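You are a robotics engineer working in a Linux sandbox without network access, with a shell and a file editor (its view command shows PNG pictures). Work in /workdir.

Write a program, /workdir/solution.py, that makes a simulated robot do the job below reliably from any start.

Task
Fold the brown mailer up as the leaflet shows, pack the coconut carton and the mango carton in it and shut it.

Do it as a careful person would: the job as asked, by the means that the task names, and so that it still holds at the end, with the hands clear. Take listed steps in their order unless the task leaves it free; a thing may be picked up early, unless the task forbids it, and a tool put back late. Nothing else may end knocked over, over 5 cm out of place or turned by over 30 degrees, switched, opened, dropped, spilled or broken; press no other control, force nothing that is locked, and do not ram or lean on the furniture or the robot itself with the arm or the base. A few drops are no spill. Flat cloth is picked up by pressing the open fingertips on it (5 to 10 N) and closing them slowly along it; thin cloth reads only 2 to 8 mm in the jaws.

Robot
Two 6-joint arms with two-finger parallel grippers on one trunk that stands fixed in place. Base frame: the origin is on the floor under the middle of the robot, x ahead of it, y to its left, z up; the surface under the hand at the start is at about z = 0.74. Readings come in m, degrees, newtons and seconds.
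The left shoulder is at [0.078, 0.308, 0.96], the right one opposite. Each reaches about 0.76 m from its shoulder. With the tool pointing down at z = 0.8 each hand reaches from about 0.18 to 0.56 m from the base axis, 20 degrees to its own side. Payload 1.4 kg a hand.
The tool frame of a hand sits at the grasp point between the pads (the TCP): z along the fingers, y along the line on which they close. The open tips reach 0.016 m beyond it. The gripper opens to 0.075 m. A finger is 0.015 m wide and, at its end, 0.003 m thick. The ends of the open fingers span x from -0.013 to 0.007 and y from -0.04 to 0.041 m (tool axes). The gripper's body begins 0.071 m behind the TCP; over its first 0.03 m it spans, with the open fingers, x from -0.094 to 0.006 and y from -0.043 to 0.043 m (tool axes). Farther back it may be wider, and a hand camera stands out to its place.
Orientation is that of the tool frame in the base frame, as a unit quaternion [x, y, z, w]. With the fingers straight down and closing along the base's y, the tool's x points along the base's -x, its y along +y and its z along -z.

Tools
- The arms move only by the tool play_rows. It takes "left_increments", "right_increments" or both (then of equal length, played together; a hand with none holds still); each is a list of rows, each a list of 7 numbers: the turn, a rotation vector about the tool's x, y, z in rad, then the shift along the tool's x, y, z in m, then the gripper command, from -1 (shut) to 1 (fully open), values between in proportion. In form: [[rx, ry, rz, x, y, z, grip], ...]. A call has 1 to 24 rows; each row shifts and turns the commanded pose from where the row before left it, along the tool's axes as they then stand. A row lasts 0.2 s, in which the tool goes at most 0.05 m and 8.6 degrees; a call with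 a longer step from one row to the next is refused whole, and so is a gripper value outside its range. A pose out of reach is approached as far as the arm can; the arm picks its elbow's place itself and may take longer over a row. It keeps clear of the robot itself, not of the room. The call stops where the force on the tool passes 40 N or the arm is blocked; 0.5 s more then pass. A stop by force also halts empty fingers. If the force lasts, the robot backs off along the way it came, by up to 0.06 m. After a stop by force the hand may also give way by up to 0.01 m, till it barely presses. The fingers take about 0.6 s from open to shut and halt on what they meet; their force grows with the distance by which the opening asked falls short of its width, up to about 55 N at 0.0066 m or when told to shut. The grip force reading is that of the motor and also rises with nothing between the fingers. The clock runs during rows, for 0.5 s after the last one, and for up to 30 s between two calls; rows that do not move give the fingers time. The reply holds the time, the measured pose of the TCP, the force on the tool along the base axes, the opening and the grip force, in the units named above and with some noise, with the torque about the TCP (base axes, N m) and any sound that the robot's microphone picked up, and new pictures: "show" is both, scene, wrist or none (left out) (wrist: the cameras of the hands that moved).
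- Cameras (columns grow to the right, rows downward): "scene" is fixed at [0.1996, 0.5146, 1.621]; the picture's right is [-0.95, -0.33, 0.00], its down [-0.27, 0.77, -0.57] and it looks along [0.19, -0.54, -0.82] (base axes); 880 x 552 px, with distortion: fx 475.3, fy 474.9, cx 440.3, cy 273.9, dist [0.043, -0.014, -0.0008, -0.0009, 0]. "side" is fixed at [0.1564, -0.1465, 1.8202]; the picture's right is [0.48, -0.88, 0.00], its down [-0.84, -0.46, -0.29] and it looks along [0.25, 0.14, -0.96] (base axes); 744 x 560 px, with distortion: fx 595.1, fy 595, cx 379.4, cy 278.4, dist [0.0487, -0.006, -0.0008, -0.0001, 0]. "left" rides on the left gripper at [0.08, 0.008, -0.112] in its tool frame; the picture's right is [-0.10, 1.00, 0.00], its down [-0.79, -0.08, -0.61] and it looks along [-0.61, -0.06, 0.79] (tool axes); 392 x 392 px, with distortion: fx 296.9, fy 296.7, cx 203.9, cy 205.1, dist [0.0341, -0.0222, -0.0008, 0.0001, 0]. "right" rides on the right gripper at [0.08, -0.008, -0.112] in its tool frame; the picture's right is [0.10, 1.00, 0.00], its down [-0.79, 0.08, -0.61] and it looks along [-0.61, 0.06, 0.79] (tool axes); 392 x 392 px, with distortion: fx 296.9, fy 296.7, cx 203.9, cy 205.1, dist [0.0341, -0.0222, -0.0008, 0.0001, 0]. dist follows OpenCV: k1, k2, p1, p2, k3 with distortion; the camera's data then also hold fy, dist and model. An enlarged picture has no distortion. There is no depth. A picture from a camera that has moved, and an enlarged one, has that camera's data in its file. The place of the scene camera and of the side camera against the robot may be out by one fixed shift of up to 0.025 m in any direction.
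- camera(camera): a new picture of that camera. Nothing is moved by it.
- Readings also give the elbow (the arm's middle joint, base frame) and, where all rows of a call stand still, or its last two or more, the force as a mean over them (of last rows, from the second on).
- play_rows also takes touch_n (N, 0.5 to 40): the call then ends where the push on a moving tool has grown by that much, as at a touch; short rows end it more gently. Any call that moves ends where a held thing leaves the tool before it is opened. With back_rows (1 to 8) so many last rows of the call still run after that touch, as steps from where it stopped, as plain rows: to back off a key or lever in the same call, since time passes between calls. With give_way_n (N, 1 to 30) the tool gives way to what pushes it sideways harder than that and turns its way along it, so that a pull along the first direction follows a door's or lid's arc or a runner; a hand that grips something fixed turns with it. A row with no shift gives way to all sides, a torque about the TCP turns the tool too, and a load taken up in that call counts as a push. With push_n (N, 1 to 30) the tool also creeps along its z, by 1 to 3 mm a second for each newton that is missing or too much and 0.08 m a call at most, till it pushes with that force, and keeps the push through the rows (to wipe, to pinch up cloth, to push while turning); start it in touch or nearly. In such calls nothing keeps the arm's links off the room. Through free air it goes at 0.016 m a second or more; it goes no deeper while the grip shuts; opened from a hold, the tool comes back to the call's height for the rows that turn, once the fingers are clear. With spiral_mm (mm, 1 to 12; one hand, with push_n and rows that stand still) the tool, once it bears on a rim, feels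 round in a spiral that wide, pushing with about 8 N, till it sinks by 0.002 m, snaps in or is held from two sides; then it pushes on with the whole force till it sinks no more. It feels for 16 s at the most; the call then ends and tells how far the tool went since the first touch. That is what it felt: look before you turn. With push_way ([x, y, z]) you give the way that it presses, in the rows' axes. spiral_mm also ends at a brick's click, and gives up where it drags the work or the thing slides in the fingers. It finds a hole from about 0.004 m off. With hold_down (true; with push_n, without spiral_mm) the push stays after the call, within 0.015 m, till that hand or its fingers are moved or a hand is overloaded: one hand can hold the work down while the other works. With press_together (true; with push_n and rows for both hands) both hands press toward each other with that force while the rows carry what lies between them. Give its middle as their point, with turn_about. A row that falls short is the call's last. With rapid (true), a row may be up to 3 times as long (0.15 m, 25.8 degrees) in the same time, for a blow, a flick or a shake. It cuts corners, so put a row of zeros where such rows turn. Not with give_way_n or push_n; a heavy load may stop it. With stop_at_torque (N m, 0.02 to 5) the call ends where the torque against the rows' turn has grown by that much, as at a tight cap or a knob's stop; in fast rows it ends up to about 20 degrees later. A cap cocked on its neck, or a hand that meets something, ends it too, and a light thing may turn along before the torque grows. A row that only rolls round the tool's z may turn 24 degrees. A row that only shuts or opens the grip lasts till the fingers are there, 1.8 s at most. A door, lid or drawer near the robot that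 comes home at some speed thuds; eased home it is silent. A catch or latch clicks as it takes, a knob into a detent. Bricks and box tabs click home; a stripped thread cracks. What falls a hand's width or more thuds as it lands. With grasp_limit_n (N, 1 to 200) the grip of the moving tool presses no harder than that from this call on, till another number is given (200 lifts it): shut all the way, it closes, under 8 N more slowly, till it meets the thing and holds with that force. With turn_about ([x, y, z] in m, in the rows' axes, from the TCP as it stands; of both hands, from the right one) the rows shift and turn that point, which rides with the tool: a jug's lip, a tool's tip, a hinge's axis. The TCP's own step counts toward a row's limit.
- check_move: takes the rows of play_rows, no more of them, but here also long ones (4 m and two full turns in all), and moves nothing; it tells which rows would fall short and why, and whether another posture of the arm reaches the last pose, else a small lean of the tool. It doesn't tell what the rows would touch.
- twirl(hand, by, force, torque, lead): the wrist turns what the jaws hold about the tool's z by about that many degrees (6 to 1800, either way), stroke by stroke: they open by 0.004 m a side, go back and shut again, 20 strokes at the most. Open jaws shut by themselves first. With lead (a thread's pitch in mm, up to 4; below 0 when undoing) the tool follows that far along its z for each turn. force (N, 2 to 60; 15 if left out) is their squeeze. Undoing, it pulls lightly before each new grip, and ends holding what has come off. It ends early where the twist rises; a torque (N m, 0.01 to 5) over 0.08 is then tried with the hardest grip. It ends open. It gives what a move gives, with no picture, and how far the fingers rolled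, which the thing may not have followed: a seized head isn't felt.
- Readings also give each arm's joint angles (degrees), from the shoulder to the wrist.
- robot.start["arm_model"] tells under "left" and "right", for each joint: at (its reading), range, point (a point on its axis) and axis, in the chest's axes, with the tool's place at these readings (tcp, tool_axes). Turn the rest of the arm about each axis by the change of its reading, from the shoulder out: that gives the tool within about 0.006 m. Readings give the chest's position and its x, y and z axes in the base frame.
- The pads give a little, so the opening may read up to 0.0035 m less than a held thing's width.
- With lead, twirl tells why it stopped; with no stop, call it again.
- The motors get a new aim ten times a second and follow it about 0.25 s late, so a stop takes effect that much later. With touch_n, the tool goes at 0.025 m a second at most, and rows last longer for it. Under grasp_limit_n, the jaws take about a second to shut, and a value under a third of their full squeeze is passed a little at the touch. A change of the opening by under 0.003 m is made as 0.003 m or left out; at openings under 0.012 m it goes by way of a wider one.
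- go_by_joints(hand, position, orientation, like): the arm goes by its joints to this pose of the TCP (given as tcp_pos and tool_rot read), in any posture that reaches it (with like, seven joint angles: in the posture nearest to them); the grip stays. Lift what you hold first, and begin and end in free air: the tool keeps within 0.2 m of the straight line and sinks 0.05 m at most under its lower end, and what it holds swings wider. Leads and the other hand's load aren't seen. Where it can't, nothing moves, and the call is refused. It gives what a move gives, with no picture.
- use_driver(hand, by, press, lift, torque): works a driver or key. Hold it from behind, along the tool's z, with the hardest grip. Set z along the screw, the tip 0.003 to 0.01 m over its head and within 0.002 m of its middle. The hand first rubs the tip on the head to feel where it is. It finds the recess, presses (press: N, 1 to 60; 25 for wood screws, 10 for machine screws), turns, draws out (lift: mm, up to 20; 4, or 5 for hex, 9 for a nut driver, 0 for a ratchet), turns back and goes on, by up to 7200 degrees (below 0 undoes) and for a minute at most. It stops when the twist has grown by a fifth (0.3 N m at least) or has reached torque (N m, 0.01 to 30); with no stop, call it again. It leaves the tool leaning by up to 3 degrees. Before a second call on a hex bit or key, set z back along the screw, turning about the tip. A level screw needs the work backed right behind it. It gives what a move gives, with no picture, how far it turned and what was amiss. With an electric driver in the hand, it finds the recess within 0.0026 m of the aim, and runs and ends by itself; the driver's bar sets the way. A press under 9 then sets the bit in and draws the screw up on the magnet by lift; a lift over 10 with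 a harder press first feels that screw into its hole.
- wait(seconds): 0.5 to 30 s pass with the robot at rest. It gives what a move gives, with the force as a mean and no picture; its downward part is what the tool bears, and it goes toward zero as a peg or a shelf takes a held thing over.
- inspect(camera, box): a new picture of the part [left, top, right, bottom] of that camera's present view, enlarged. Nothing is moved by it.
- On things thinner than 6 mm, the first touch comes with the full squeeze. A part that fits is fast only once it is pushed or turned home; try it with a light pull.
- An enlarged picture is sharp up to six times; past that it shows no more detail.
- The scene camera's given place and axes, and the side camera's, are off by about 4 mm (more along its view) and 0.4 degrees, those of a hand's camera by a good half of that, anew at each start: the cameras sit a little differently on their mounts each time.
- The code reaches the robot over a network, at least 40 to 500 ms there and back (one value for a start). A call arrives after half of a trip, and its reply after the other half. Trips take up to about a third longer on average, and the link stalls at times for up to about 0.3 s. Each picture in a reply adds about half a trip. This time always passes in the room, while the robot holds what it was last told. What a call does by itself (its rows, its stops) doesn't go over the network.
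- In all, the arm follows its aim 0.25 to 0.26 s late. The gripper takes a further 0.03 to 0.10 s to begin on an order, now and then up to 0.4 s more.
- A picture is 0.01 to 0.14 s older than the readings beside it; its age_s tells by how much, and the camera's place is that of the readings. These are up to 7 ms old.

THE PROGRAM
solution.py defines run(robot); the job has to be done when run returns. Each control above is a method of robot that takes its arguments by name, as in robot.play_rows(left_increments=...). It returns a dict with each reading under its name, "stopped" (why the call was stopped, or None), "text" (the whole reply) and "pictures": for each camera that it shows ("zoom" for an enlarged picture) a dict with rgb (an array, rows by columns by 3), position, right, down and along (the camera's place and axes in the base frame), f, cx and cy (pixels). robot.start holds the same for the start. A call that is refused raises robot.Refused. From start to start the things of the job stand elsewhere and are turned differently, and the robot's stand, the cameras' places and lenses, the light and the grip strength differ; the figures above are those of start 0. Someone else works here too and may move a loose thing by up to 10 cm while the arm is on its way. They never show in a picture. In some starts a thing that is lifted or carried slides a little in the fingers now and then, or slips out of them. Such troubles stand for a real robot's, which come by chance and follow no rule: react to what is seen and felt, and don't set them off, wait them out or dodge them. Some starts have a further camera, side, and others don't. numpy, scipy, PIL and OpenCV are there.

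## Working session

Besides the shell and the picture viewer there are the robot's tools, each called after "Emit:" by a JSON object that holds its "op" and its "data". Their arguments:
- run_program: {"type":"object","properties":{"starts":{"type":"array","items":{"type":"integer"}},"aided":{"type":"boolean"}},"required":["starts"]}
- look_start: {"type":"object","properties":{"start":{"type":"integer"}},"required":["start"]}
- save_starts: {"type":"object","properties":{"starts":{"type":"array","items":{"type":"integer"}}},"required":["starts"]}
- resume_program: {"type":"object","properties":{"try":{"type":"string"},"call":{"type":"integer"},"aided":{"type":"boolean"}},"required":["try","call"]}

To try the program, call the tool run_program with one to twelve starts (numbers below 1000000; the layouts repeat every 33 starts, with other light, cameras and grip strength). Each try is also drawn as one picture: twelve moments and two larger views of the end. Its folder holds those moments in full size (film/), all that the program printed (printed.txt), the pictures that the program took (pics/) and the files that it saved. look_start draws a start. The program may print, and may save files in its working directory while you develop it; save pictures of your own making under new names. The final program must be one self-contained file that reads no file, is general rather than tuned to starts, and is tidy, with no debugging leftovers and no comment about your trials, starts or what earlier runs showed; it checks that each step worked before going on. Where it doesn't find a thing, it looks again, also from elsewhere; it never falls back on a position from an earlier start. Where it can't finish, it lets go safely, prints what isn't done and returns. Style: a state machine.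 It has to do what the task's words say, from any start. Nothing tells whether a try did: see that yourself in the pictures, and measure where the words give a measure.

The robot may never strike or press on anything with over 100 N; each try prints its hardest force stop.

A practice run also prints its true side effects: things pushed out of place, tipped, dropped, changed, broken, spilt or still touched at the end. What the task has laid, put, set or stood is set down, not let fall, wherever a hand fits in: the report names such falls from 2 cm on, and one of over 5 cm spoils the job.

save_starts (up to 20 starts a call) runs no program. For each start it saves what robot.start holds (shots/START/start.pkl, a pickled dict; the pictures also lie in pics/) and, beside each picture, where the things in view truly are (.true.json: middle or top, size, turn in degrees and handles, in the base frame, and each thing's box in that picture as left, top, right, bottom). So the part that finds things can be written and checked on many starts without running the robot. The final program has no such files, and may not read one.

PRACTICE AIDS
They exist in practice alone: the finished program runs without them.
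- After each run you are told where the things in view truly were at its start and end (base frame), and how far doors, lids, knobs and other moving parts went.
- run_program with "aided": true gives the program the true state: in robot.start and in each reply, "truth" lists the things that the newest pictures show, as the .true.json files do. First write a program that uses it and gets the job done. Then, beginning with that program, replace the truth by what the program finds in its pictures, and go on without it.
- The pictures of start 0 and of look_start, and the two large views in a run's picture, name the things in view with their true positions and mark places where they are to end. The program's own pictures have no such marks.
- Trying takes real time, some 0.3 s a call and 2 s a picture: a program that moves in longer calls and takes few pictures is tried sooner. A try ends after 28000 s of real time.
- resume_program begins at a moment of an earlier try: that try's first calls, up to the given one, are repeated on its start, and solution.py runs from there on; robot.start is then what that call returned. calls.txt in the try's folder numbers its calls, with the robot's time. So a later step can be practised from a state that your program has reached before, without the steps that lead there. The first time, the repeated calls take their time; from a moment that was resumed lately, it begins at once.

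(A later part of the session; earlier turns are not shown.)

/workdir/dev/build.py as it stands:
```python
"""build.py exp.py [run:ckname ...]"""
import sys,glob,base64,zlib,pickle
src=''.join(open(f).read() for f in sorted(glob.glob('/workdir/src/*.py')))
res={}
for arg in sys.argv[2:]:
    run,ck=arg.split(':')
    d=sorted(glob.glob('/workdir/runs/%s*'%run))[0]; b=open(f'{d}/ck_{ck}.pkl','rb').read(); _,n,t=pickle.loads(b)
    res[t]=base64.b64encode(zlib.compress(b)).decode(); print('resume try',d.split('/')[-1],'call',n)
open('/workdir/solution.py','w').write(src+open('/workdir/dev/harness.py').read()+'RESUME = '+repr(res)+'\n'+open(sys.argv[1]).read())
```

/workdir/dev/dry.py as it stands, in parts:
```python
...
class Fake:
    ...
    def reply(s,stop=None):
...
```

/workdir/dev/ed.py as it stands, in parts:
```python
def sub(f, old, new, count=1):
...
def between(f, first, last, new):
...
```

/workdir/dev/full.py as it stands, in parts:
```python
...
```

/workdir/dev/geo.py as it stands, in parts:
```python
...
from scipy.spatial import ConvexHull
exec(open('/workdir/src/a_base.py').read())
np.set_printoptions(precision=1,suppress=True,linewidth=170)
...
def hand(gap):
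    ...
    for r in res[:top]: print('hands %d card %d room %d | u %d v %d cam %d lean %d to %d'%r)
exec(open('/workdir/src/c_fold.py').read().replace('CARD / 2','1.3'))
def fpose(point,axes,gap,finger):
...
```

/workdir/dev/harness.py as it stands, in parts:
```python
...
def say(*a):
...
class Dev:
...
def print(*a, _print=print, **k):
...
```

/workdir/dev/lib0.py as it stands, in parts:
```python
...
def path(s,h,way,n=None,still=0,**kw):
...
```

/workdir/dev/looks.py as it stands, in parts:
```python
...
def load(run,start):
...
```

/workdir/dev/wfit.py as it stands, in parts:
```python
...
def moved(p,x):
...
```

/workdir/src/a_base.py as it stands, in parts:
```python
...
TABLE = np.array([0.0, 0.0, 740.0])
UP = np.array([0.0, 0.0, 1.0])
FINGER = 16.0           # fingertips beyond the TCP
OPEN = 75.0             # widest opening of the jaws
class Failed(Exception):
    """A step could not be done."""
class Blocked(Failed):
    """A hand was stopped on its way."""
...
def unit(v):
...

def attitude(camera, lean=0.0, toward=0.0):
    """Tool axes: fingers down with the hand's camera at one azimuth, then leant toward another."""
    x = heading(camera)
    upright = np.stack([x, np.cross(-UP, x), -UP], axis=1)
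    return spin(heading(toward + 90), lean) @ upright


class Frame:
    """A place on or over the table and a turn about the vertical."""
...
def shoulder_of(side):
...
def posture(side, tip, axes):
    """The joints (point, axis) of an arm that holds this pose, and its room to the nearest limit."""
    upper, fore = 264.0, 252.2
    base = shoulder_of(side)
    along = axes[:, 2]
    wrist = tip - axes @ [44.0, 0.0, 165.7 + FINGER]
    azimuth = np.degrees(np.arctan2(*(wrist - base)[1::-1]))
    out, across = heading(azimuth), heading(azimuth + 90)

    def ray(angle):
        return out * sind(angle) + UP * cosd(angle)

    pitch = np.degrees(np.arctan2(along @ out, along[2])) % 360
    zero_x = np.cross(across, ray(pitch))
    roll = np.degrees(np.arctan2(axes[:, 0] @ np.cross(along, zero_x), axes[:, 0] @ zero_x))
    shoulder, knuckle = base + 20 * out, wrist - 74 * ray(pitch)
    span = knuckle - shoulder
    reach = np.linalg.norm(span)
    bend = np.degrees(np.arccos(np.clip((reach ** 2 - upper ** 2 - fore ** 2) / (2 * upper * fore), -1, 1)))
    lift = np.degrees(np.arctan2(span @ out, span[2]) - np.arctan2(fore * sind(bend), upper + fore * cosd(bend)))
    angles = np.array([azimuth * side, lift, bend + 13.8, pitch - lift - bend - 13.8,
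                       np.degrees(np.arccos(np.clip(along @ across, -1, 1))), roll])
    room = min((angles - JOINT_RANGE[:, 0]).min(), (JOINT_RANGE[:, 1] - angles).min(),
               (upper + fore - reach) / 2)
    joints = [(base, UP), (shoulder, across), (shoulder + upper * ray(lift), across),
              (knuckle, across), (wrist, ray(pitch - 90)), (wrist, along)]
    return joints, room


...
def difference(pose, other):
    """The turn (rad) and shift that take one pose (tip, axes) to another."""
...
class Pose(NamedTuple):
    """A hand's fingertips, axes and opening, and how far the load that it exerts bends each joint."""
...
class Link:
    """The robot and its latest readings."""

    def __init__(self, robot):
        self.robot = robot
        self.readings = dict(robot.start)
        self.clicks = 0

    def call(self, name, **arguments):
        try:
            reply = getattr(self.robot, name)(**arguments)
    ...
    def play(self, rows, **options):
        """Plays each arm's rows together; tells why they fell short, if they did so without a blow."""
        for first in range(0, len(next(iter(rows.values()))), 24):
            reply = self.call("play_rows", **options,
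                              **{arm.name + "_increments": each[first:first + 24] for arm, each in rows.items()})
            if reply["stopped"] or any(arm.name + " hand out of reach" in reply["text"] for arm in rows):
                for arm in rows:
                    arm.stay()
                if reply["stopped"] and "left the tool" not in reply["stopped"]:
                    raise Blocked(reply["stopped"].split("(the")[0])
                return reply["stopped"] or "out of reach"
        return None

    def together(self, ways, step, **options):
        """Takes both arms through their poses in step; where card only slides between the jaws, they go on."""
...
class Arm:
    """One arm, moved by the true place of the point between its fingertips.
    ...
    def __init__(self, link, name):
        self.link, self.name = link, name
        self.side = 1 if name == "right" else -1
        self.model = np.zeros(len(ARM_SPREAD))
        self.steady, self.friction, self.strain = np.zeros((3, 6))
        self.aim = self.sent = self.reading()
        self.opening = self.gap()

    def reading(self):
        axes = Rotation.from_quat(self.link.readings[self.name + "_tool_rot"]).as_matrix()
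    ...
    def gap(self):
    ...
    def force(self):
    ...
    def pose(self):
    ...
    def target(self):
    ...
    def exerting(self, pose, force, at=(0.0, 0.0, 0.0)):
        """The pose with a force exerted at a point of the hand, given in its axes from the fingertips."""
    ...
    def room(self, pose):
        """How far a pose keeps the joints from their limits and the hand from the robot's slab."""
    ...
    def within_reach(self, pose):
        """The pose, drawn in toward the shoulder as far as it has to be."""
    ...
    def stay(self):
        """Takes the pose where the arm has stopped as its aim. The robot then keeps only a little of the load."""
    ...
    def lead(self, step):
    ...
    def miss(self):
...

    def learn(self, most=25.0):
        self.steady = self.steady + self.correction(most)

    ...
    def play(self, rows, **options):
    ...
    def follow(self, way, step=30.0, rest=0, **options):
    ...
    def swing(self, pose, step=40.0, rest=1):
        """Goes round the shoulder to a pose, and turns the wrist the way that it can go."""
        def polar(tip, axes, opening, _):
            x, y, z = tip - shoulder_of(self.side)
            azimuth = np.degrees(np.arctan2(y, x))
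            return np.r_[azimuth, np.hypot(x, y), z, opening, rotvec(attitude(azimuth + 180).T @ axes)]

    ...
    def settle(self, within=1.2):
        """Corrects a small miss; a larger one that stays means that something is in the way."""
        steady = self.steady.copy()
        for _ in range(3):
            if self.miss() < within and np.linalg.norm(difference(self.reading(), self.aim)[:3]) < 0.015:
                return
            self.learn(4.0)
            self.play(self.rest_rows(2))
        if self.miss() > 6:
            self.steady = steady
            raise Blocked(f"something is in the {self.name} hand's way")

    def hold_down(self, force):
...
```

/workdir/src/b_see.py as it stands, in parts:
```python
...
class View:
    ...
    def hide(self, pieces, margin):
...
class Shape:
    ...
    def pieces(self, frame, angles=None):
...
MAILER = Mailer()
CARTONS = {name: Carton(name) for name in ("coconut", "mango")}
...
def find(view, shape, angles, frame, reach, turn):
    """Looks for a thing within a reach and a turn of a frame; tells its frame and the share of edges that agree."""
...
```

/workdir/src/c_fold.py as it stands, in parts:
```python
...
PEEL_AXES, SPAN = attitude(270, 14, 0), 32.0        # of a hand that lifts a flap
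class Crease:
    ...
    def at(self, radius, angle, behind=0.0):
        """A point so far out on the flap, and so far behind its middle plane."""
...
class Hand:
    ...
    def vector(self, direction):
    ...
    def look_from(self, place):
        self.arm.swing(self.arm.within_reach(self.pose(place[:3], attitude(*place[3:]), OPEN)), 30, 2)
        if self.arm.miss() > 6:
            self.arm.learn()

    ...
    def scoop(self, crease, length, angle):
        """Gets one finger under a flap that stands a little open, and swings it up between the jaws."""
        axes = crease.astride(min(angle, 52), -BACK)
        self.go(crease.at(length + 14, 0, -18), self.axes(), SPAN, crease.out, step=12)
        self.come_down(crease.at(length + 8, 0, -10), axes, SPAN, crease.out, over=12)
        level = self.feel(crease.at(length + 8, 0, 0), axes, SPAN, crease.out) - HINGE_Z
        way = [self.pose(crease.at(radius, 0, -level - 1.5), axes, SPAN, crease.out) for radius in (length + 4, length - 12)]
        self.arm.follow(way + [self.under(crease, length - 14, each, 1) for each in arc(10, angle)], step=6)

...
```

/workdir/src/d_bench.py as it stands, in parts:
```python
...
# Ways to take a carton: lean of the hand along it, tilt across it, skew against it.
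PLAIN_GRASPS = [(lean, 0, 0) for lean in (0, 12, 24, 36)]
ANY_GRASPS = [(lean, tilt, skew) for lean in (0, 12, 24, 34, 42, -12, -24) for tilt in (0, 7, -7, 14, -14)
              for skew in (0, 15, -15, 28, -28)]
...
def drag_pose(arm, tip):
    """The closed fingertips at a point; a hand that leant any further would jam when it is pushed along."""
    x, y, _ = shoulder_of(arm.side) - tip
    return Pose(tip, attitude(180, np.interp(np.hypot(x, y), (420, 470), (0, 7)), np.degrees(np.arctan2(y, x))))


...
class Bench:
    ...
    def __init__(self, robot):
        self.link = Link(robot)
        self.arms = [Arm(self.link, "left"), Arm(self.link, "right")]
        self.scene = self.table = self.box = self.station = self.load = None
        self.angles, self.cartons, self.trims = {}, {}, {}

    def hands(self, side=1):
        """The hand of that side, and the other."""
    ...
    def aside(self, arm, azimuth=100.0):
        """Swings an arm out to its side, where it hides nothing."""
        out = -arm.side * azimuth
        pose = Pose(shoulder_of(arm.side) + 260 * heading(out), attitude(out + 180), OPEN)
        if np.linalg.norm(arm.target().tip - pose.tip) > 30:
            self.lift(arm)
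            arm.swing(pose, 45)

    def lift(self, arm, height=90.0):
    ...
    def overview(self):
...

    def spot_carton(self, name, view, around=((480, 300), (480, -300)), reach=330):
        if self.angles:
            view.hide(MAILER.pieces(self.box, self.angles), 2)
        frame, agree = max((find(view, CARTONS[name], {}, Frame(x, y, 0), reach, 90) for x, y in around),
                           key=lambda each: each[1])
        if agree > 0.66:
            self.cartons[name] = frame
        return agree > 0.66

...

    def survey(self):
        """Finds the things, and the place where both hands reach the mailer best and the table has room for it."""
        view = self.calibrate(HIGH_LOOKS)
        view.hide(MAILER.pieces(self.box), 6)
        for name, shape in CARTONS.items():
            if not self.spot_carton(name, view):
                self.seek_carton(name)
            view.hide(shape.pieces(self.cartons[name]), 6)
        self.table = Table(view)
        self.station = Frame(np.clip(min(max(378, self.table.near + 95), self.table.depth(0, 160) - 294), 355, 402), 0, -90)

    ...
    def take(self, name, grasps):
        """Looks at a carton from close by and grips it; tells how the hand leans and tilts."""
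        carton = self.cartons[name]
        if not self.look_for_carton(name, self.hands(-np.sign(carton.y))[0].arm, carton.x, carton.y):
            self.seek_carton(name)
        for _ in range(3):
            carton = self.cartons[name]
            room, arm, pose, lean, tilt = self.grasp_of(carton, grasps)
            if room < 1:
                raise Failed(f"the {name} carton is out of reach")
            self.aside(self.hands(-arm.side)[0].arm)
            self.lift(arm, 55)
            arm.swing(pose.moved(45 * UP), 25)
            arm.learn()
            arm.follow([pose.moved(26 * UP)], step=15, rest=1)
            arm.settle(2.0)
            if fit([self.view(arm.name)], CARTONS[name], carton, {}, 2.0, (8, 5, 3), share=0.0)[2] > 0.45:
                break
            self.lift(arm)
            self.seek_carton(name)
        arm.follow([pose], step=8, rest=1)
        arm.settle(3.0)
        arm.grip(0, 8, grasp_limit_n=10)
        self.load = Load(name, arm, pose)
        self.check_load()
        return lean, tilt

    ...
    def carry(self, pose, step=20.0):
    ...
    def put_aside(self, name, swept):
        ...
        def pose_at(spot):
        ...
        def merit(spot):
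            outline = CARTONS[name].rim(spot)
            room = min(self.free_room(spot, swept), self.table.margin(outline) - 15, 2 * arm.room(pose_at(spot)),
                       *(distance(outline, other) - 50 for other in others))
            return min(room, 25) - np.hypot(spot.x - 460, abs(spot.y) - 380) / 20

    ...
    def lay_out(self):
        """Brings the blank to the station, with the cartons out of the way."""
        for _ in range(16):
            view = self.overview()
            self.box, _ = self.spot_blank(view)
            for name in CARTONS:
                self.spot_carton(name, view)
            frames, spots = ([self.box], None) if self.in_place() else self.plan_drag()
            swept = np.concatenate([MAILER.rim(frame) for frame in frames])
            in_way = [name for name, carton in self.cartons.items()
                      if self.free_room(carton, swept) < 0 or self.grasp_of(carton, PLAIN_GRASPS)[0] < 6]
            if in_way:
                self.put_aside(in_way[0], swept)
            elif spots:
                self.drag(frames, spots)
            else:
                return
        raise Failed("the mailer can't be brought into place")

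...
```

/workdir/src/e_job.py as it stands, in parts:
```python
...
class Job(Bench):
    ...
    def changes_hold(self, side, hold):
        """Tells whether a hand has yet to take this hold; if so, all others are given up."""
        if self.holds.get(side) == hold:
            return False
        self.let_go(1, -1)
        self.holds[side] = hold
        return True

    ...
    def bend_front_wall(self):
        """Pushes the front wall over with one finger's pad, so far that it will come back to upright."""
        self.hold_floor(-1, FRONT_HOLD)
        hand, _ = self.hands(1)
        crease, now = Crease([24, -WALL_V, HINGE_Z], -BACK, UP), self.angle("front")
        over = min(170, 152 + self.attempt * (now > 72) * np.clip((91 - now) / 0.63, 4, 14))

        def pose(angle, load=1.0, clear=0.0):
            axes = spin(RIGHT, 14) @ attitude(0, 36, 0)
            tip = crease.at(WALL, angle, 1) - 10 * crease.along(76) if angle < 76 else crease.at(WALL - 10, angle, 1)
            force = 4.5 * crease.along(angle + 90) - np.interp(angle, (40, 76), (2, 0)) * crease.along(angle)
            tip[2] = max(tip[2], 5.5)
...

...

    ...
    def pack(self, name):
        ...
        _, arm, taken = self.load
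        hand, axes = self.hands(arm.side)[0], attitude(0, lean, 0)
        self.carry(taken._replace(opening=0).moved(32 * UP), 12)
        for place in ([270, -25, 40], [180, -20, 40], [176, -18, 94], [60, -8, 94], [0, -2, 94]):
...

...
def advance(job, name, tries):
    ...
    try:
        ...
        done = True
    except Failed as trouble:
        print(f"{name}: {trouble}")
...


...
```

View /tmp/a.png

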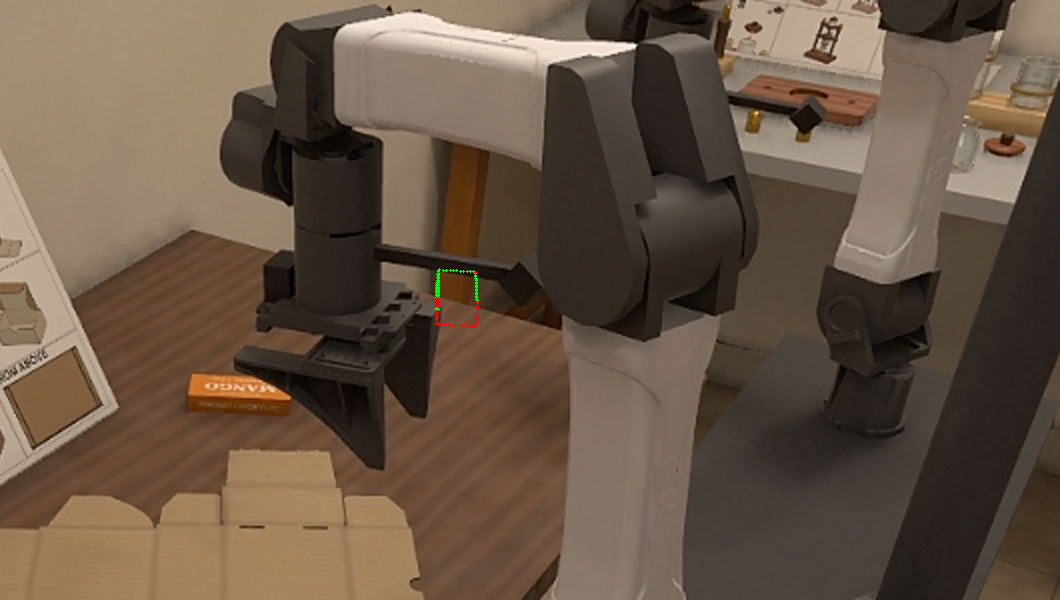

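```bash
cd /workdir; cat > /tmp/e1.py <<'E'
def experiment(job):
    L,R=job.arms; Dev.quiet=True
    def show(tag):
        for a in (L,R):
            d=difference(a.sent,a.reading()); say(tag,a.name,'read',a.reading()[0],'read-sent',np.degrees(d[:3]),d[3:],'F',a.force())
    def still():
        job.link.play({a:[[0,0,0,0,0,0,-1]]*3 for a in (L,R)})
    def sync(a):
        tip,axes=a.sent
        r=job.link.call("go_by_joints",hand=a.name,position=((tip-FINGER*axes[:,2]+TABLE)/1000).tolist(),orientation=Rotation.from_matrix(axes).as_quat().tolist(),like=job.link.readings[a.name+"_joint angles"])
        say('sync',r['time_s'],r['text'][:300].replace('\n',' / '))
    def ram():
        rows=R.rows([R.target().moved(-(R.target().tip[2]+45)*UP)],6)
        r=job.link.call('play_rows',right_increments=rows[:24]); say('ram',r['stopped']); R.stay()
    pl,pr=drag_pose(L,np.array([400,120,60.])),drag_pose(R,np.array([400,-130,60.]))
    L.swing(pl); L.learn(); L.follow([pl],rest=2); R.swing(pr); R.learn(); R.follow([pr],rest=2); show('free')
    say(job.link.readings['time_s']); sync(L); show('synced'); still(); show('still')
    sr=R.steady.copy()
    ram(); show('stop1'); still(); show('still'); R.steady=sr; R.follow([pr],rest=2); show('back'); sync(R); show('synced')
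    L.follow([pl.moved(-52*UP)],step=10,rest=1); L.follow([pl.moved(-62*UP)],step=4,rest=1); L.hold_down(23); show('hold')
    ram(); show('stop2'); R.steady=sr; R.follow([pr],rest=2); show('back'); L.follow([pl],rest=2); show('Lup'); sync(L); show('synced'); sync(R); show('synced')
    L.follow([pl.moved(-52*UP)],step=10,rest=1); L.follow([L.exerting(pl.moved(-58*UP),-20*UP)],step=4,rest=1); show('press')
    ram(); show('stop3'); R.steady=sr; R.follow([pr],rest=2); show('back'); L.follow([pl],rest=2); show('Lup'); sync(L); show('synced')
E
python dev/build.py /tmp/e1.py
```

```text
(no output)
```

Emit:
{"op": "run_program", "data": {"starts": [0], "aided": true}}

```text
start 0: the program ran to its end; ended at 53 s after 24 calls; force stops 3, the hardest at 50 N; side effects: none; picture: runs/080_start0/film.png
truly, at the start (base frame, m): brown mailer middle [0.341, -0.045, 0.741], turned -112.0 degrees; coconut carton middle [0.597, 0.165, 0.75], turned 138.0 degrees; brown mailer inside top [0.345, -0.047, 0.743], turned -112.0 degrees; mango carton middle [0.528, -0.393, 0.75], turned 57.0 degrees; brown mailer left inner wall middle [0.414, 0.135, 0.741], turned to 0.0 degrees (shut 90.0, open 0.0); brown mailer right inner wall middle [0.269, -0.225, 0.741], turned to 0.0 degrees (shut 90.0, open 0.0); brown mailer left front ear middle [0.304, 0.094, 0.741], turned to -0.0 degrees (shut 90.0, open 0.0); brown mailer left wall top middle [0.401, 0.103, 0.741], turned to 0.0 degrees (shut 90.0, open 0.0); brown mailer right wall top middle [0.282, -0.193, 0.741], turned to 0.0 degrees (shut 90.0, open 0.0); brown mailer left outer wall middle [0.388, 0.071, 0.741], turned to -0.0 degrees (shut 90.0, open 0.0); brown mailer right back ear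 middle [0.379, -0.184, 0.741], turned to 0.0 degrees (shut 90.0, open 0.0)
truly, at the end (base frame, m): brown mailer middle [0.341, -0.046, 0.742], turned -112.0 degrees; coconut carton middle [0.597, 0.165, 0.75], turned 138.0 degrees; brown mailer inside top [0.345, -0.047, 0.743], turned -112.0 degrees; mango carton middle [0.528, -0.393, 0.75], turned 57.0 degrees; brown mailer left inner wall middle [0.414, 0.134, 0.742], turned to 0.2 degrees (shut 90.0, open 0.0); brown mailer left wall top middle [0.401, 0.103, 0.742], turned to -0.2 degrees (shut 90.0, open 0.0); brown mailer right back ear middle [0.379, -0.185, 0.742], turned to 0.1 degrees (shut 90.0, open 0.0); brown mailer back wall middle [0.423, -0.079, 0.742], turned to -0.0 degrees (shut 90.0, open 0.0); brown mailer left outer wall middle [0.388, 0.07, 0.742], turned to 0.0 degrees (shut 90.0, open 0.0); brown mailer right lid wing middle [0.464, -0.209, 0.742], turned to 0.1 degrees (shut 90.0, open 0.0); brown mailer right outer wall middle [0.295, -0.161, 0.742], turned to 0.0 degrees (shut 90.0, open 0.0); brown mailer left front ear middle [0.304, 0.094, 0.742], turned to -0.0 degrees (shut 90.0, open 0.0); brown mailer lid middle [0.503, -0.111, 0.742], turned to 0.0 degrees (shut 90.0, open 0.0); brown mailer left back ear middle [0.465, 0.028, 0.742], turned to 0.0 degrees (shut 90.0, open 0.0); brown mailer right wall top middle [0.281, -0.194, 0.742], turned to 0.0 degrees (shut 90.0, open 0.0); brown mailer right inner wall middle [0.269, -0.225, 0.742], turned to 0.0 degrees (shut 90.0, open 0.0)
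truly, parts that move: brown mailer left inner wall turns from 90 (shut) to 0 (open) degrees: 0 at the start, 0 to 0.2 on the way, 0.2 at the end; brown mailer right inner wall turns from 90 (shut) to 0 (open) degrees: 0 at the start, 0 to 0 on the way, 0 at the end; brown mailer left front ear turns from 90 (shut) to 0 (open) degrees: -0 at the start, -0 to -0 on the way, -0 at the end; brown mailer left wall top turns from 90 (shut) to 0 (open) degrees: 0 at the start, -0.2 to 0 on the way, -0.2 at the end; brown mailer right wall top turns from 90 (shut) to 0 (open) degrees: 0 at the start, 0 to 0 on the way, 0 at the end; brown mailer left outer wall turns from 90 (shut) to 0 (open) degrees: -0 at the start, -0 to -0 on the way, 0 at the end; brown mailer right back ear turns from 90 (shut) to 0 (open) degrees: 0 at the start, 0 to 0.1 on the way, 0.1 at the end; brown mailer left back ear turns from 90 (shut) to 0 (open) degrees: 0 at the start, 0 to 0 on the way, 0 at the end
```

```bash
cd /workdir; cat runs/080*/log.txt | cut -c1-420
```

```text
free left read [402.2 121.3  60.3] read-sent [-0.7 -0.3 -0.6] [ 1.  -2.1  2.1] F [-0.5  1.5 -0.1]
free right read [ 399.  -132.3   58.8] read-sent [0.3 0.3 0.5] [ 0.6  0.7 -2.7] F [3.2 1.3 0.1]
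11.3
sync 12.4 time_s: 12.4 / left_tcp_pos: [0.4019, 0.1213, 0.8161] / left_tool_rot: [-0.003, 1.0, 0.003, 0.003] / left_contact_force: [-0.9, 0.4, 1.2] / left_torque: [0.0, -0.01, 0.01] / left_finger_gap: 0.0 / left_grasp_force: 41.6 / left_joint angles: [25.0, 41.2, 0.0, 86.4, 52.3, 90.5, 25.3] / left_elbow: [0.236, 0.218, 1.15
synced left read [402.  121.4  60.1] read-sent [-0.7 -0.3 -0.6] [ 0.8 -2.   1.9] F [-0.9  0.4  1.2]
synced right read [ 399.  -132.3   58.9] read-sent [0.2 0.3 0.5] [ 0.6  0.6 -2.6] F [2.  0.3 0.3]
still left read [402.  121.4  60. ] read-sent [-0.7 -0.3 -0.4] [ 0.8 -2.   1.8] F [-1.1 -0.8  0.7]
still right read [ 398.9 -132.4   58.9] read-sent [0.2 0.3 0.5] [ 0.5  0.5 -2.6] F [ 2.2  0.9 -1.1]
#7 19s r tip 397 -132 2 |e -3 -2 47 |F -2 -1 5 |g 0 STOP stopped in row 17 (right hand): the force on the tool passed its limit  [342 -46 2 -112/0] 
ram stopped in row 17 (right hand): the force on the tool passed its limit at 49 N (the readings are from after the stop); the commanded pose is now the measured one
stop1 left read [401.9 121.1  60.1] read-sent [-0.7 -0.3 -0.6] [ 0.7 -2.3  1.9] F [-0.6 -0.5  0.1]
stop1 right read [ 397.4 -132.1    2. ] read-sent [0. 0. 0.] [0. 0. 0.] F [-1.8 -0.8  4.8]
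still left read [401.8 121.1  60.1] read-sent [-0.7 -0.3 -0.6] [ 0.6 -2.3  1.9] F [-0.2 -0.9  0.2]
still right read [ 397.3 -132.1    2.5] read-sent [0. 0. 0.] [-0.1  0.   0.5] F [-0.9  0.3  2.3]
back left read [401.8 121.1  60.1] read-sent [-0.7 -0.3 -0.6] [ 0.6 -2.3  1.9] F [-0.2 -0.2  0.2]
back right read [ 395.2 -132.7   59.2] read-sent [-0.5  0.7 -0.5] [-2.9 -1.7 -3.7] F [-0.2 -0.6 -1. ]
sync 23.2 time_s: 23.2 / left_tcp_pos: [0.4017, 0.121, 0.816] / left_tool_rot: [-0.003, 1.0, 0.003, 0.003] / left_contact_force: [-1.0, 0.5, -0.1] / left_torque: [-0.01, 0.05, 0.01] / left_finger_gap: 0.0 / left_grasp_force: 42.2 / left_joint angles: [25.0, 41.2, 0.0, 86.4, 52.3, 90.4, 25.3] / left_elbow: [0.2362, 0.2181, 1.
synced left read [401.8 121.1  60. ] read-sent [-0.7 -0.3 -0.6] [ 0.6 -2.3  1.8] F [-1.   0.5 -0.1]
synced right read [ 397.7 -130.9   61.1] read-sent [-0.2  0.3 -0.4] [-0.5  0.1 -1.8] F [-0.1 -0.2  0.1]
hold left read [400.7 120.8  -0.2] read-sent [-0.6  0.5 -0.5] [-1.  -2.3 12.8] F [ 2.1 -0.6 25.2]
hold right read [ 398.8 -130.4   61.7] read-sent [-0.2  0.2 -0.4] [ 0.6  0.6 -1.2] F [-0.1 -0.1 -0.9]
#14 33s r tip 397 -131 1 |e -3 -1 46 |F 4 1 17 |g 0 STOP stopped in row 17 (right hand): the force on the tool passed its limit  [341 -46 2 -112/0] 
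ram stopped in row 17 (right hand): the force on the tool passed its limit at 50 N (the readings are from after the stop); the commanded pose is now the measured one
stop2 left read [401.3 120.2   2.1] read-sent [-0.9  0.4 -0.5] [-0.3 -2.9 15.1] F [ 1.6 -0.1  5.2]
stop2 right read [ 397.  -130.7    1.1] read-sent [0. 0. 0.] [0. 0. 0.] F [ 3.9  1.1 16.7]
back left read [401.2 120.2   2.3] read-sent [-0.9  0.5 -0.5] [-0.5 -2.9 15.3] F [-0.4  0.4  6. ]
back right read [ 394.5 -133.7   52.9] read-sent [-0.4  1.1  0.5] [-4.5 -1.5 -9.8] F [ 0.3 -0.4 -0.4]
Lup left read [400.  122.1  70.9] read-sent [-0.8  0.6 -0.7] [-0.8 -1.5  9.9] F [ 0.1  0.3 -1.6]
Lup right read [ 394.6 -133.7   53.1] read-sent [-0.4  1.1  0.6] [-4.4 -1.5 -9.6] F [ 0.5  0.5 -0.8]
sync 38.2 time_s: 38.2 / left_tcp_pos: [0.3982, 0.123, 0.8196] / left_tool_rot: [-0.003, 1.0, 0.006, -0.004] / left_contact_force: [0.2, 0.3, 0.6] / left_torque: [0.01, 0.04, -0.02] / left_finger_gap: 0.0 / left_grasp_force: 41.8 / left_joint angles: [25.0, 40.7, 0.0, 86.5, 53.4, 90.5, 25.3] / left_elbow: [0.2342, 0.2192, 1.
synced left read [398.1 123.2  63.6] read-sent [-0.4  0.6 -0.5] [-2.7 -0.4  2.6] F [0.2 0.3 0.6]
synced right read [ 394.7 -133.6   53.2] read-sent [-0.4  1.1  0.6] [-4.3 -1.4 -9.5] F [-0.3 -0.7 -2.5]
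sync 39.4 time_s: 39.4 / left_tcp_pos: [0.3993, 0.1232, 0.8189] / left_tool_rot: [-0.002, 1.0, 0.005, 0.0] / left_contact_force: [-1.0, 0.6, 1.5] / left_torque: [-0.02, 0.07, -0.01] / left_finger_gap: 0.0 / left_grasp_force: 42.0 / left_joint angles: [25.0, 40.7, 0.0, 86.6, 52.9, 90.5, 25.3] / left_elbow: [0.2342, 0.2192, 1.
synced left read [399.3 123.4  62.9] read-sent [-0.5  0.1 -0.7] [-1.4 -0.2  1.9] F [-1.   0.6  1.5]
synced right read [ 398.8 -132.3   59.8] read-sent [-0.   0.2  0.4] [-0.2 -0.1 -2.9] F [ 0.5 -0.5 -0.7]
press left read [401.9 123.5   0.5] read-sent [-1.   2.2 -0.5] [-7.9 -2.6 10.7] F [-0.2 -0.2 18.6]
press right read [ 398.7 -132.1   60.7] read-sent [-0.   0.2  0.4] [-0.3  0.1 -2. ] F [ 0.5 -0.3 -1.1]
#21 48s r tip 397 -132 1 |e -3 -2 46 |F 4 -0 15 |g 0 STOP stopped in row 17 (right hand): the force on the tool passed its limit  
ram stopped in row 17 (right hand): the force on the tool passed its limit at 49 N (the readings are from after the stop); the commanded pose is now the measured one
stop3 left read [401.9 122.9   2.2] read-sent [-1.3  2.2 -0.5] [-7.9 -3.2 12.4] F [1.4 1.1 5.6]
stop3 right read [ 397.  -131.9    1.2] read-sent [0. 0. 0.] [0. 0. 0.] F [ 3.6 -0.4 14.7]
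back left read [401.7 122.8   2.4] read-sent [-1.3  2.2 -0.5] [-8.1 -3.3 12.6] F [-0.6 -0.3  4.7]
back right read [ 394.1 -132.7   53.3] read-sent [-0.6  1.1 -0.4] [-4.3 -1.2 -9.6] F [-0.2  0.2 -0.8]
Lup left read [395.6 123.5  69.1] read-sent [-0.5  1.8 -0.4] [-5.1 -0.1  8.1] F [ 0.6  0.3 -1.5]
Lup right read [ 394.2 -132.6   53.6] read-sent [-0.6  1.1 -0.4] [-4.2 -1.1 -9.3] F [ 0.4  0.2 -1.2]
sync 52.4 time_s: 52.4 / left_tcp_pos: [0.3972, 0.1237, 0.8183] / left_tool_rot: [-0.004, 1.0, 0.007, -0.007] / left_contact_force: [0.5, -0.3, -0.3] / left_torque: [-0.02, 0.04, -0.02] / left_finger_gap: 0.0 / left_grasp_force: 42.2 / left_joint angles: [24.9, 41.0, 0.0, 86.4, 53.7, 90.4, 25.4] / left_elbow: [0.235, 0.2178,
synced left read [397.  123.9  62.3] read-sent [-0.3  0.9 -0.4] [-3.8  0.4  1.3] F [ 0.5 -0.3 -0.3]
synced right read [ 394.4 -132.5   53.7] read-sent [-0.6  1.  -0.4] [-4.  -1.  -9.2] F [ 0.2  0.  -1.3]
```

```bash
cd /workdir; cat > /tmp/v.py <<'E'
import sys; sys.path.insert(0,'/workdir/dev')
from looks import *
np.set_printoptions(precision=1,suppress=True,linewidth=200)
def go(run,a,b,s):
    D=pickle.load(open('runs/%s/data.pkl'%run,'rb'))
    for side,sent,read,F,T,stop,n in D:
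        if a<=n<=b and side==s:
            d=difference(sent,read); print(n,read[0],'read-sent',np.degrees(d[:3]),d[3:],'F',F)
go('079_start19',486,575,1); print(); go('079_start0',120,166,-1)
E
python /tmp/v.py;  python dev/full.py 079 19 534 545 zzz 90
```

```text
486 [397.2 -61.1  25.1] read-sent [ 1.9 -3.5 -0.6] [11.8  8.1 13.8] F [-4.5 -1.5 18.8]
487 [396.8 -61.   23.9] read-sent [ 2.2 -4.4 -0.6] [15.8 10.5 18.6] F [-7.6 -2.8 25.3]
488 [396.8 -59.5  24. ] read-sent [ 2.5 -4.5 -0.6] [15.9 11.9 18.7] F [-6.4 -1.3 26.6]
489 [398.  -59.5  26.7] read-sent [ 1.7 -2.4 -0.1] [8.6 8.  8.8] F [0.  1.9 2.5]
490 [397.7 -61.2  26.7] read-sent [ 1.3 -2.3 -0.1] [8.3 6.3 8.7] F [0.9 1.3 2.5]
561 [399.5 -67.9  27.7] read-sent [ 0.  -0.7 -1.8] [ 3.6 -3.8  3.2] F [ 0.  -1.1 -2. ]
562 [402.4 -65.   30.2] read-sent [ 0.7 -1.3 -1.8] [ 6.5 -1.   5.7] F [-0.1  0.1 -0.5]
563 [365.6 -61.2 125.8] read-sent [ 1.1 -2.5 -1.1] [5.8 3.  7.6] F [-0.5  0.  -0.6]
564 [ 361.3 -192.6  178.1] read-sent [ 0.2 -2.5 -2.5] [ 0.4 -2.9  6.5] F [-1.9  0.4 -0.5]
573 [ 149.4 -569.9  199.9] read-sent [-5.8 -8.2 44. ] [132.1   9.  -20.4] F [-0.4  2.5 -0.3]
574 [   1.4 -570.1  208.2] read-sent [ 0.3 -2.6 -1.2] [-16.    8.8 -12.1] F [ 0.6  1.1 -0.4]

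129 [429.8  73.4 104.8] read-sent [ 1.8 -0.5  5.9] [24.6 66.  10.1] F [-0.5  0.1  1.1]
130 [403.2  11.3  97.7] read-sent [ 0.5 -0.1 -0.4] [-2.   3.9  2.9] F [-2.8  1.1 -0.4]
131 [404.5  10.7  17.5] read-sent [ 0.6 -0.1  0. ] [0.6 2.3 4.7] F [ 0.7 -0.5  0.9]
132 [402.2   9.5   6.4] read-sent [-0.3  0.6 -0.2] [-1.5  1.2 10. ] F [-0.5  3.4  9.7]
133 [403.6  12.    5.1] read-sent [-6.7  2.7  0.1] [ -5.4 -19.8  19.7] F [ 0.6 -0.7 15. ]
134 [402.6  12.1   2.9] read-sent [-6.5  2.9  0.2] [ -6.4 -19.6  17.6] F [-0.8  2.1 23.9]
156 [399.3  -0.   13.1] read-sent [-5.6  2.6 -0. ] [ -5.5 -14.7  13.9] F [ 0.3 -0.3 -0.3]
157 [398.9  -0.6  13.4] read-sent [-5.7  2.7  0.1] [ -5.9 -15.2  14.3] F [ 0.   0.4 -0.1]
158 [407.3  23.1 107.8] read-sent [-6.2  2.9  0.8] [ 1.7 -7.   7.7] F [-0.3 -0.9 -1.3]
159 [356.  194.7 163.4] read-sent [-6.   3.5  0.8] [ 3.6  2.3 -5.9] F [2.7 0.7 0.1]
165 [402.6 -10.7 125.1] read-sent [-7.4  2.5 -0.5] [ 1.4 -7.  18.2] F [-4.1  1.1 -0.1]
166 [397.   -7.8  24.1] read-sent [-7.   3.5 -0.3] [ -6.7 -18.1  18.5] F [0.1 0.4 0.9]
534 l -81 24 63 |e -1 1 -0 |F -1 -2 2 |g 75 [382 6 1 -88/0] 
535 l -72 23 50 |e 3 0 0 |F -0 -2 3 |g 58  
536 l -74 25 40 |e 0 2 1 |F 1 -0 4 |g 44  
537 l -79 23 29 |e -0 0 -0 |F -1 -0 4 |g 33 |O 2 -1 6  
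538 l -83 22 21 |e 1 -1 -2 |F 0 -0 1 |g 24 STOP the held thing left the tool; the comman [383 5 1 -88/0] 
539 l -83 21 21 |e 1 -2 -2 |F 1 2 -1 |g 24 [383 6 2 -88/0] 
540 l -87 24 25 |e 3 1 4 |F 2 1 -2 |g 18 [384 8 4 -88/1] 
541 l -90 25 25 |e 0 2 4 |F 0 0 -2 |g 9 STOP the held thing left the tool; the comman [385 7 3 -88/1] 
542 l -89 23 20 |e 1 0 -1 |F -0 -0 4 |g 10 [385 7 2 -88/0] 
543 l -89 23 20 |e 1 0 1 |F -0 -1 6 |g 10  
544 l -89 23 17 |e 1 0 1 |F -2 -3 12 |g 10 [384 6 2 -88/0] 
545 l -90 23 15 |e 0 0 2 |F -5 -7 29 |g 10 [384 6 1 -89/0] 
```

```bash
cd /workdir; cat > /tmp/p.py <<'E'
import sys; sys.path.insert(0,'/workdir/dev')
from ed import *
# --- stops and anchoring
sub('a_base.py','''    """The robot and its latest readings."""
''','''    """The robot, its arms and its latest readings."""
''')
sub('a_base.py','''        self.clicks = 0

    def call''','''        self.arms = [Arm(self, "left"), Arm(self, "right")]
        self.clicks = 0

    def call''')
between('a_base.py','''            if reply["stopped"] or any(''','''        return None

    def together''','''            blocked = reply["stopped"] and "left the tool" not in reply["stopped"]
            if reply["stopped"] or any(arm.name + " hand out of reach" in reply["text"] for arm in rows):
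                for arm in self.arms:
                    arm.adrift = True
                    if blocked or arm in rows:
                        arm.stay()
                if blocked:
                    raise Blocked(reply["stopped"].split("(the")[0])
                return reply["stopped"] or "out of reach"
''')
sub('a_base.py','''        self.opening = self.gap()

    def reading''','''        self.opening, self.adrift = self.gap(), False

    def reading''')
sub('a_base.py','''    def learn(self, most=25.0):
''','''    def anchor(self):
        """Rows only add to the robot's own record of the pose sent. A stop alters that; this sets it outright."""
        tip, axes = self.sent
        with suppress(Failed):
            self.link.call("go_by_joints", hand=self.name, position=((tip - FINGER * axes[:, 2] + TABLE) / 1000).tolist(),
                           orientation=Rotation.from_matrix(axes).as_quat().tolist(),
                           like=list(self.link.readings[self.name + "_joint angles"]))
            self.adrift = False

    def learn(self, most=25.0):
        """In free air, takes what the hand misses its aim by into the steady part of the lead."""
        if self.adrift:
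            self.anchor()
''')
sub('c_fold.py','if self.arm.miss() > 6:\n            self.arm.learn()','if self.arm.adrift or self.arm.miss() > 6:\n            self.arm.learn()')
sub('d_bench.py','self.arms = [Arm(self.link, "left"), Arm(self.link, "right")]','self.arms = self.link.arms')
sub('e_job.py','''        if self.holds.get(side) == hold:
            return False''','''        if self.holds.get(side) == hold and not (self.attempt and self.hands(side)[0].arm.adrift):
            return False''')
# --- scoop
sub('c_fold.py','''        way = [self.pose(crease.at(radius, 0, -level - 1.5), axes, SPAN, crease.out) for radius in (length + 4, length - 12)]
''','''        level += 1.5 + self.arm.force()[2] / 12     # under a load, the hand reads lower than it is
        way = [self.pose(crease.at(length + beyond, 0, -level), axes, SPAN, crease.out) for beyond in (8, 4, -12)]
''')
sub('e_job.py','np.clip((91 - now) / 0.63, 4, 14)','np.clip((89.5 - now) / 0.75, 2, 14)')
# --- cartons
between('d_bench.py','    def spot_carton(','    def survey(','''    def sighting(self, name, view, x, y, reach):
        """The frame within a reach of a place at which a picture best shows a carton, and how well."""
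        if self.angles:
            view.hide(MAILER.pieces(self.box, self.angles), 2)
        return find(view, CARTONS[name], {}, Frame(x, y, 0), reach, 90)

    def spot_carton(self, name, view, x, y):
        frame, agree = self.sighting(name, view, x, y, 140)
        if agree > 0.66:
            self.cartons[name] = frame
        return agree > 0.66

    def look_for_carton(self, name, x, y):
        """Looks at a place on the table with a hand's camera."""
        arm, other = (hand.arm for hand in self.hands(1 if y < 0 else -1))
        spot = np.array([x, y, 0.0])
        back = unit((shoulder_of(arm.side) - spot) * [1, 1, 0])
        self.aside(other)
        self.lift(arm)
        arm.swing(arm.within_reach(Pose(spot + 70 * back + 100 * UP, attitude(azimuth_of(back)), OPEN)), rest=2)
        return self.spot_carton(name, self.view(arm.name), x, y)

    def likely_places(self, name):
        """Where a carton was last, where the scene picture shows its like, and then all over the table."""
        if name in self.cartons:
            yield self.cartons[name].origin[:2]
        view = self.overview()
        sightings = sorted((self.sighting(name, view, 480, y, 330) for y in (300, -300)), key=lambda each: -each[1])
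        yield from (frame.origin[:2] for frame, agree in sightings if agree > 0.5)
        yield from ((x, side * y) for side in (1, -1) for x, y in ((420, 400), (580, 400), (560, 200), (380, 200)))

    def seek_carton(self, name):
        if not any(self.look_for_carton(name, *place) for place in self.likely_places(name)):
            raise Failed(f"the {name} carton isn't to be seen")

''')
sub('d_bench.py','''            if not self.spot_carton(name, view):
                self.seek_carton(name)
            view.hide''','''            self.seek_carton(name)
            view.hide''')
between('d_bench.py','''        carton = self.cartons[name]
        if not self.look_for_carton(''','''            carton = self.cartons[name]
            room, arm''','''        for _ in range(3):
            self.seek_carton(name)
''')
sub('d_bench.py','''            self.lift(arm)
            self.seek_carton(name)
        arm.follow([pose], step=8''','''        else:
            raise Failed(f"the {name} carton isn't under the hand")
        arm.follow([pose], step=8''')
sub('d_bench.py','''            for name in CARTONS:
                self.spot_carton(name, view)
''','''            for name, carton in self.cartons.items():
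                self.spot_carton(name, view, carton.x, carton.y)
''')
sub('a_base.py','''def attitude(''','''def azimuth_of(vector):
    return np.degrees(np.arctan2(vector[1], vector[0]))


def attitude(''')
sub('a_base.py','azimuth = np.degrees(np.arctan2(*(wrist - base)[1::-1]))','azimuth = azimuth_of(wrist - base)')
sub('a_base.py','azimuth = np.degrees(np.arctan2(y, x))','azimuth = azimuth_of((x, y))')
sub('d_bench.py','np.degrees(np.arctan2(y, x))))','azimuth_of((x, y))))')
sub('d_bench.py','''PLAIN_GRASPS = [(lean, 0, 0) for lean in (0, 12, 24, 36)]
''','''UPRIGHT_GRASP = [(0, 0, 0)]     # only an upright hand passes the open lid
''')
sub('d_bench.py','PLAIN_GRASPS','UPRIGHT_GRASP',0); sub('e_job.py','PLAIN_GRASPS','UPRIGHT_GRASP',0)
sub('e_job.py','lean, _ = self.take(name, UPRIGHT_GRASP)','self.take(name, UPRIGHT_GRASP)')
sub('e_job.py','attitude(0, lean, 0)\n        self.carry(taken','attitude(0)\n        self.carry(taken')
sub('d_bench.py','''2 * arm.room(pose_at(spot)),
                       *(distance''','''2 * arm.room(pose_at(spot)),
                       arm.room(Pose(spot.origin + 55 * UP, attitude(spot.yaw))), *(distance''')
sub('e_job.py','except Failed as trouble:','except (Failed, ValueError) as trouble:',0)
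E
python /tmp/p.py; python dev/dry.py | tail -5; sed -n 1,8p dev/lay.py; grep -n "def pack" -A14 src/e_job.py
```

```text
import json,glob,pickle,numpy as np
def things(s):
    T={}
    for f in sorted(glob.glob(f'/workdir/shots/{s}/pics/*.true.json')):
        for x in json.load(open(f))['things']: T[x['name']]=x
    return T
def lay(s):
    T=things(s); return [(T[n]['centre'][0]*1000,T[n]['centre'][1]*1000,T[n]['yaw']) for n in('brown mailer','coconut carton','mango carton')]
359:    def pack(self, name):
360-        """Carries a carton low to the box, over its wall, and sets it down in the middle."""
361-        if self.grasp_of(self.cartons[name], UPRIGHT_GRASP)[0] < 3:
362-            self.put_aside(name, MAILER.rim(self.box, self.angles))
363-        self.take(name, UPRIGHT_GRASP)
364-        _, arm, taken = self.load
365-        hand, axes = self.hands(arm.side)[0], attitude(0)
366-        self.carry(taken._replace(opening=0).moved(32 * UP), 12)
367-        for place in ([270, -25, 40], [180, -20, 40], [176, -18, 94], [60, -8, 94], [0, -2, 94]):
368-            self.carry(hand.pose(place, axes))
369-            arm.learn()
370-        self.set_down(hand.pose([0, -1, self.level(name) + taken.tip[2]], axes), 55)
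371-        hand.go([0, -6, 110], axes, 55, step=15)
372-
373-    def is_packed(self, name):Traceback (most recent call last):
  File "/workdir/dev/dry.py", line 64, in <module>
    G['experiment'](job); print(open('log.txt').read()[-400:]); print('calls',rb.n,'time',round(rb.t)); pickle.dump(rb.frames,open('frames.pkl','wb'))
    ~~~~~~~~~~~~~~~^^^^^
  File "<string>", line 2263, in experiment
  File "<string>", line 2256, in sync
  File "<string>", line 2106, in call
  File "<string>", line 206, in call
AttributeError: 'Fake' object has no attribute 'go_by_joints'
```

```bash
cd /workdir; python dev/build.py /tmp/none.py; python dev/dry.py | tail -3 | cut -c1-200; cp -r src /tmp/src_081
```

```text
call 232 ['l'] {'TABLE': (1, 'f-1_1')}
-- pack the coconut carton
-- pack the mango carton
Traceback (most recent call last):
  File "/workdir/dev/dry.py", line 64, in <module>
    G['experiment'](job); print(open('log.txt').read()[-400:]); print('calls',rb.n,'time',round(rb.t)); pickle.dump(rb.frames,open('frames.pkl','wb'))
    ~~~~~~~~~~~~~~~^^^^^
  File "<string>", line 2275, in experiment
  File "<string>", line 2091, in finish
  File "<string>", line 2267, in advance
  File "<string>", line 2075, in advance
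  File "<string>", line 1883, in pack
  File "<string>", line 1405, in put_aside
  File "<string>", line 1401, in merit
  File "<string>", line 1389, in free_room
  File "<string>", line 1416, in turning_place
  File "<string>", line 1416, in <lambda>
AttributeError: 'T' object has no attribute 'near'
```

```bash
cd /workdir; grep -n "cartons\|class T" dev/dry.py | cut -c1-260
```

```text
59:class T:
61:job.table=T(); job.station=job.box; job.cartons={'coconut':G['Frame'](460,380,170),'mango':G['Frame'](540,-400,30)}
```

```bash
cd /workdir; sed -i "s/G\['Frame'\](540,-400,30)/G['Frame'](480,-400,30)/" dev/dry.py; python dev/dry.py | tail -3 | cut -c1-200
```

```text
DONE 874s 

calls 384 time 887
```

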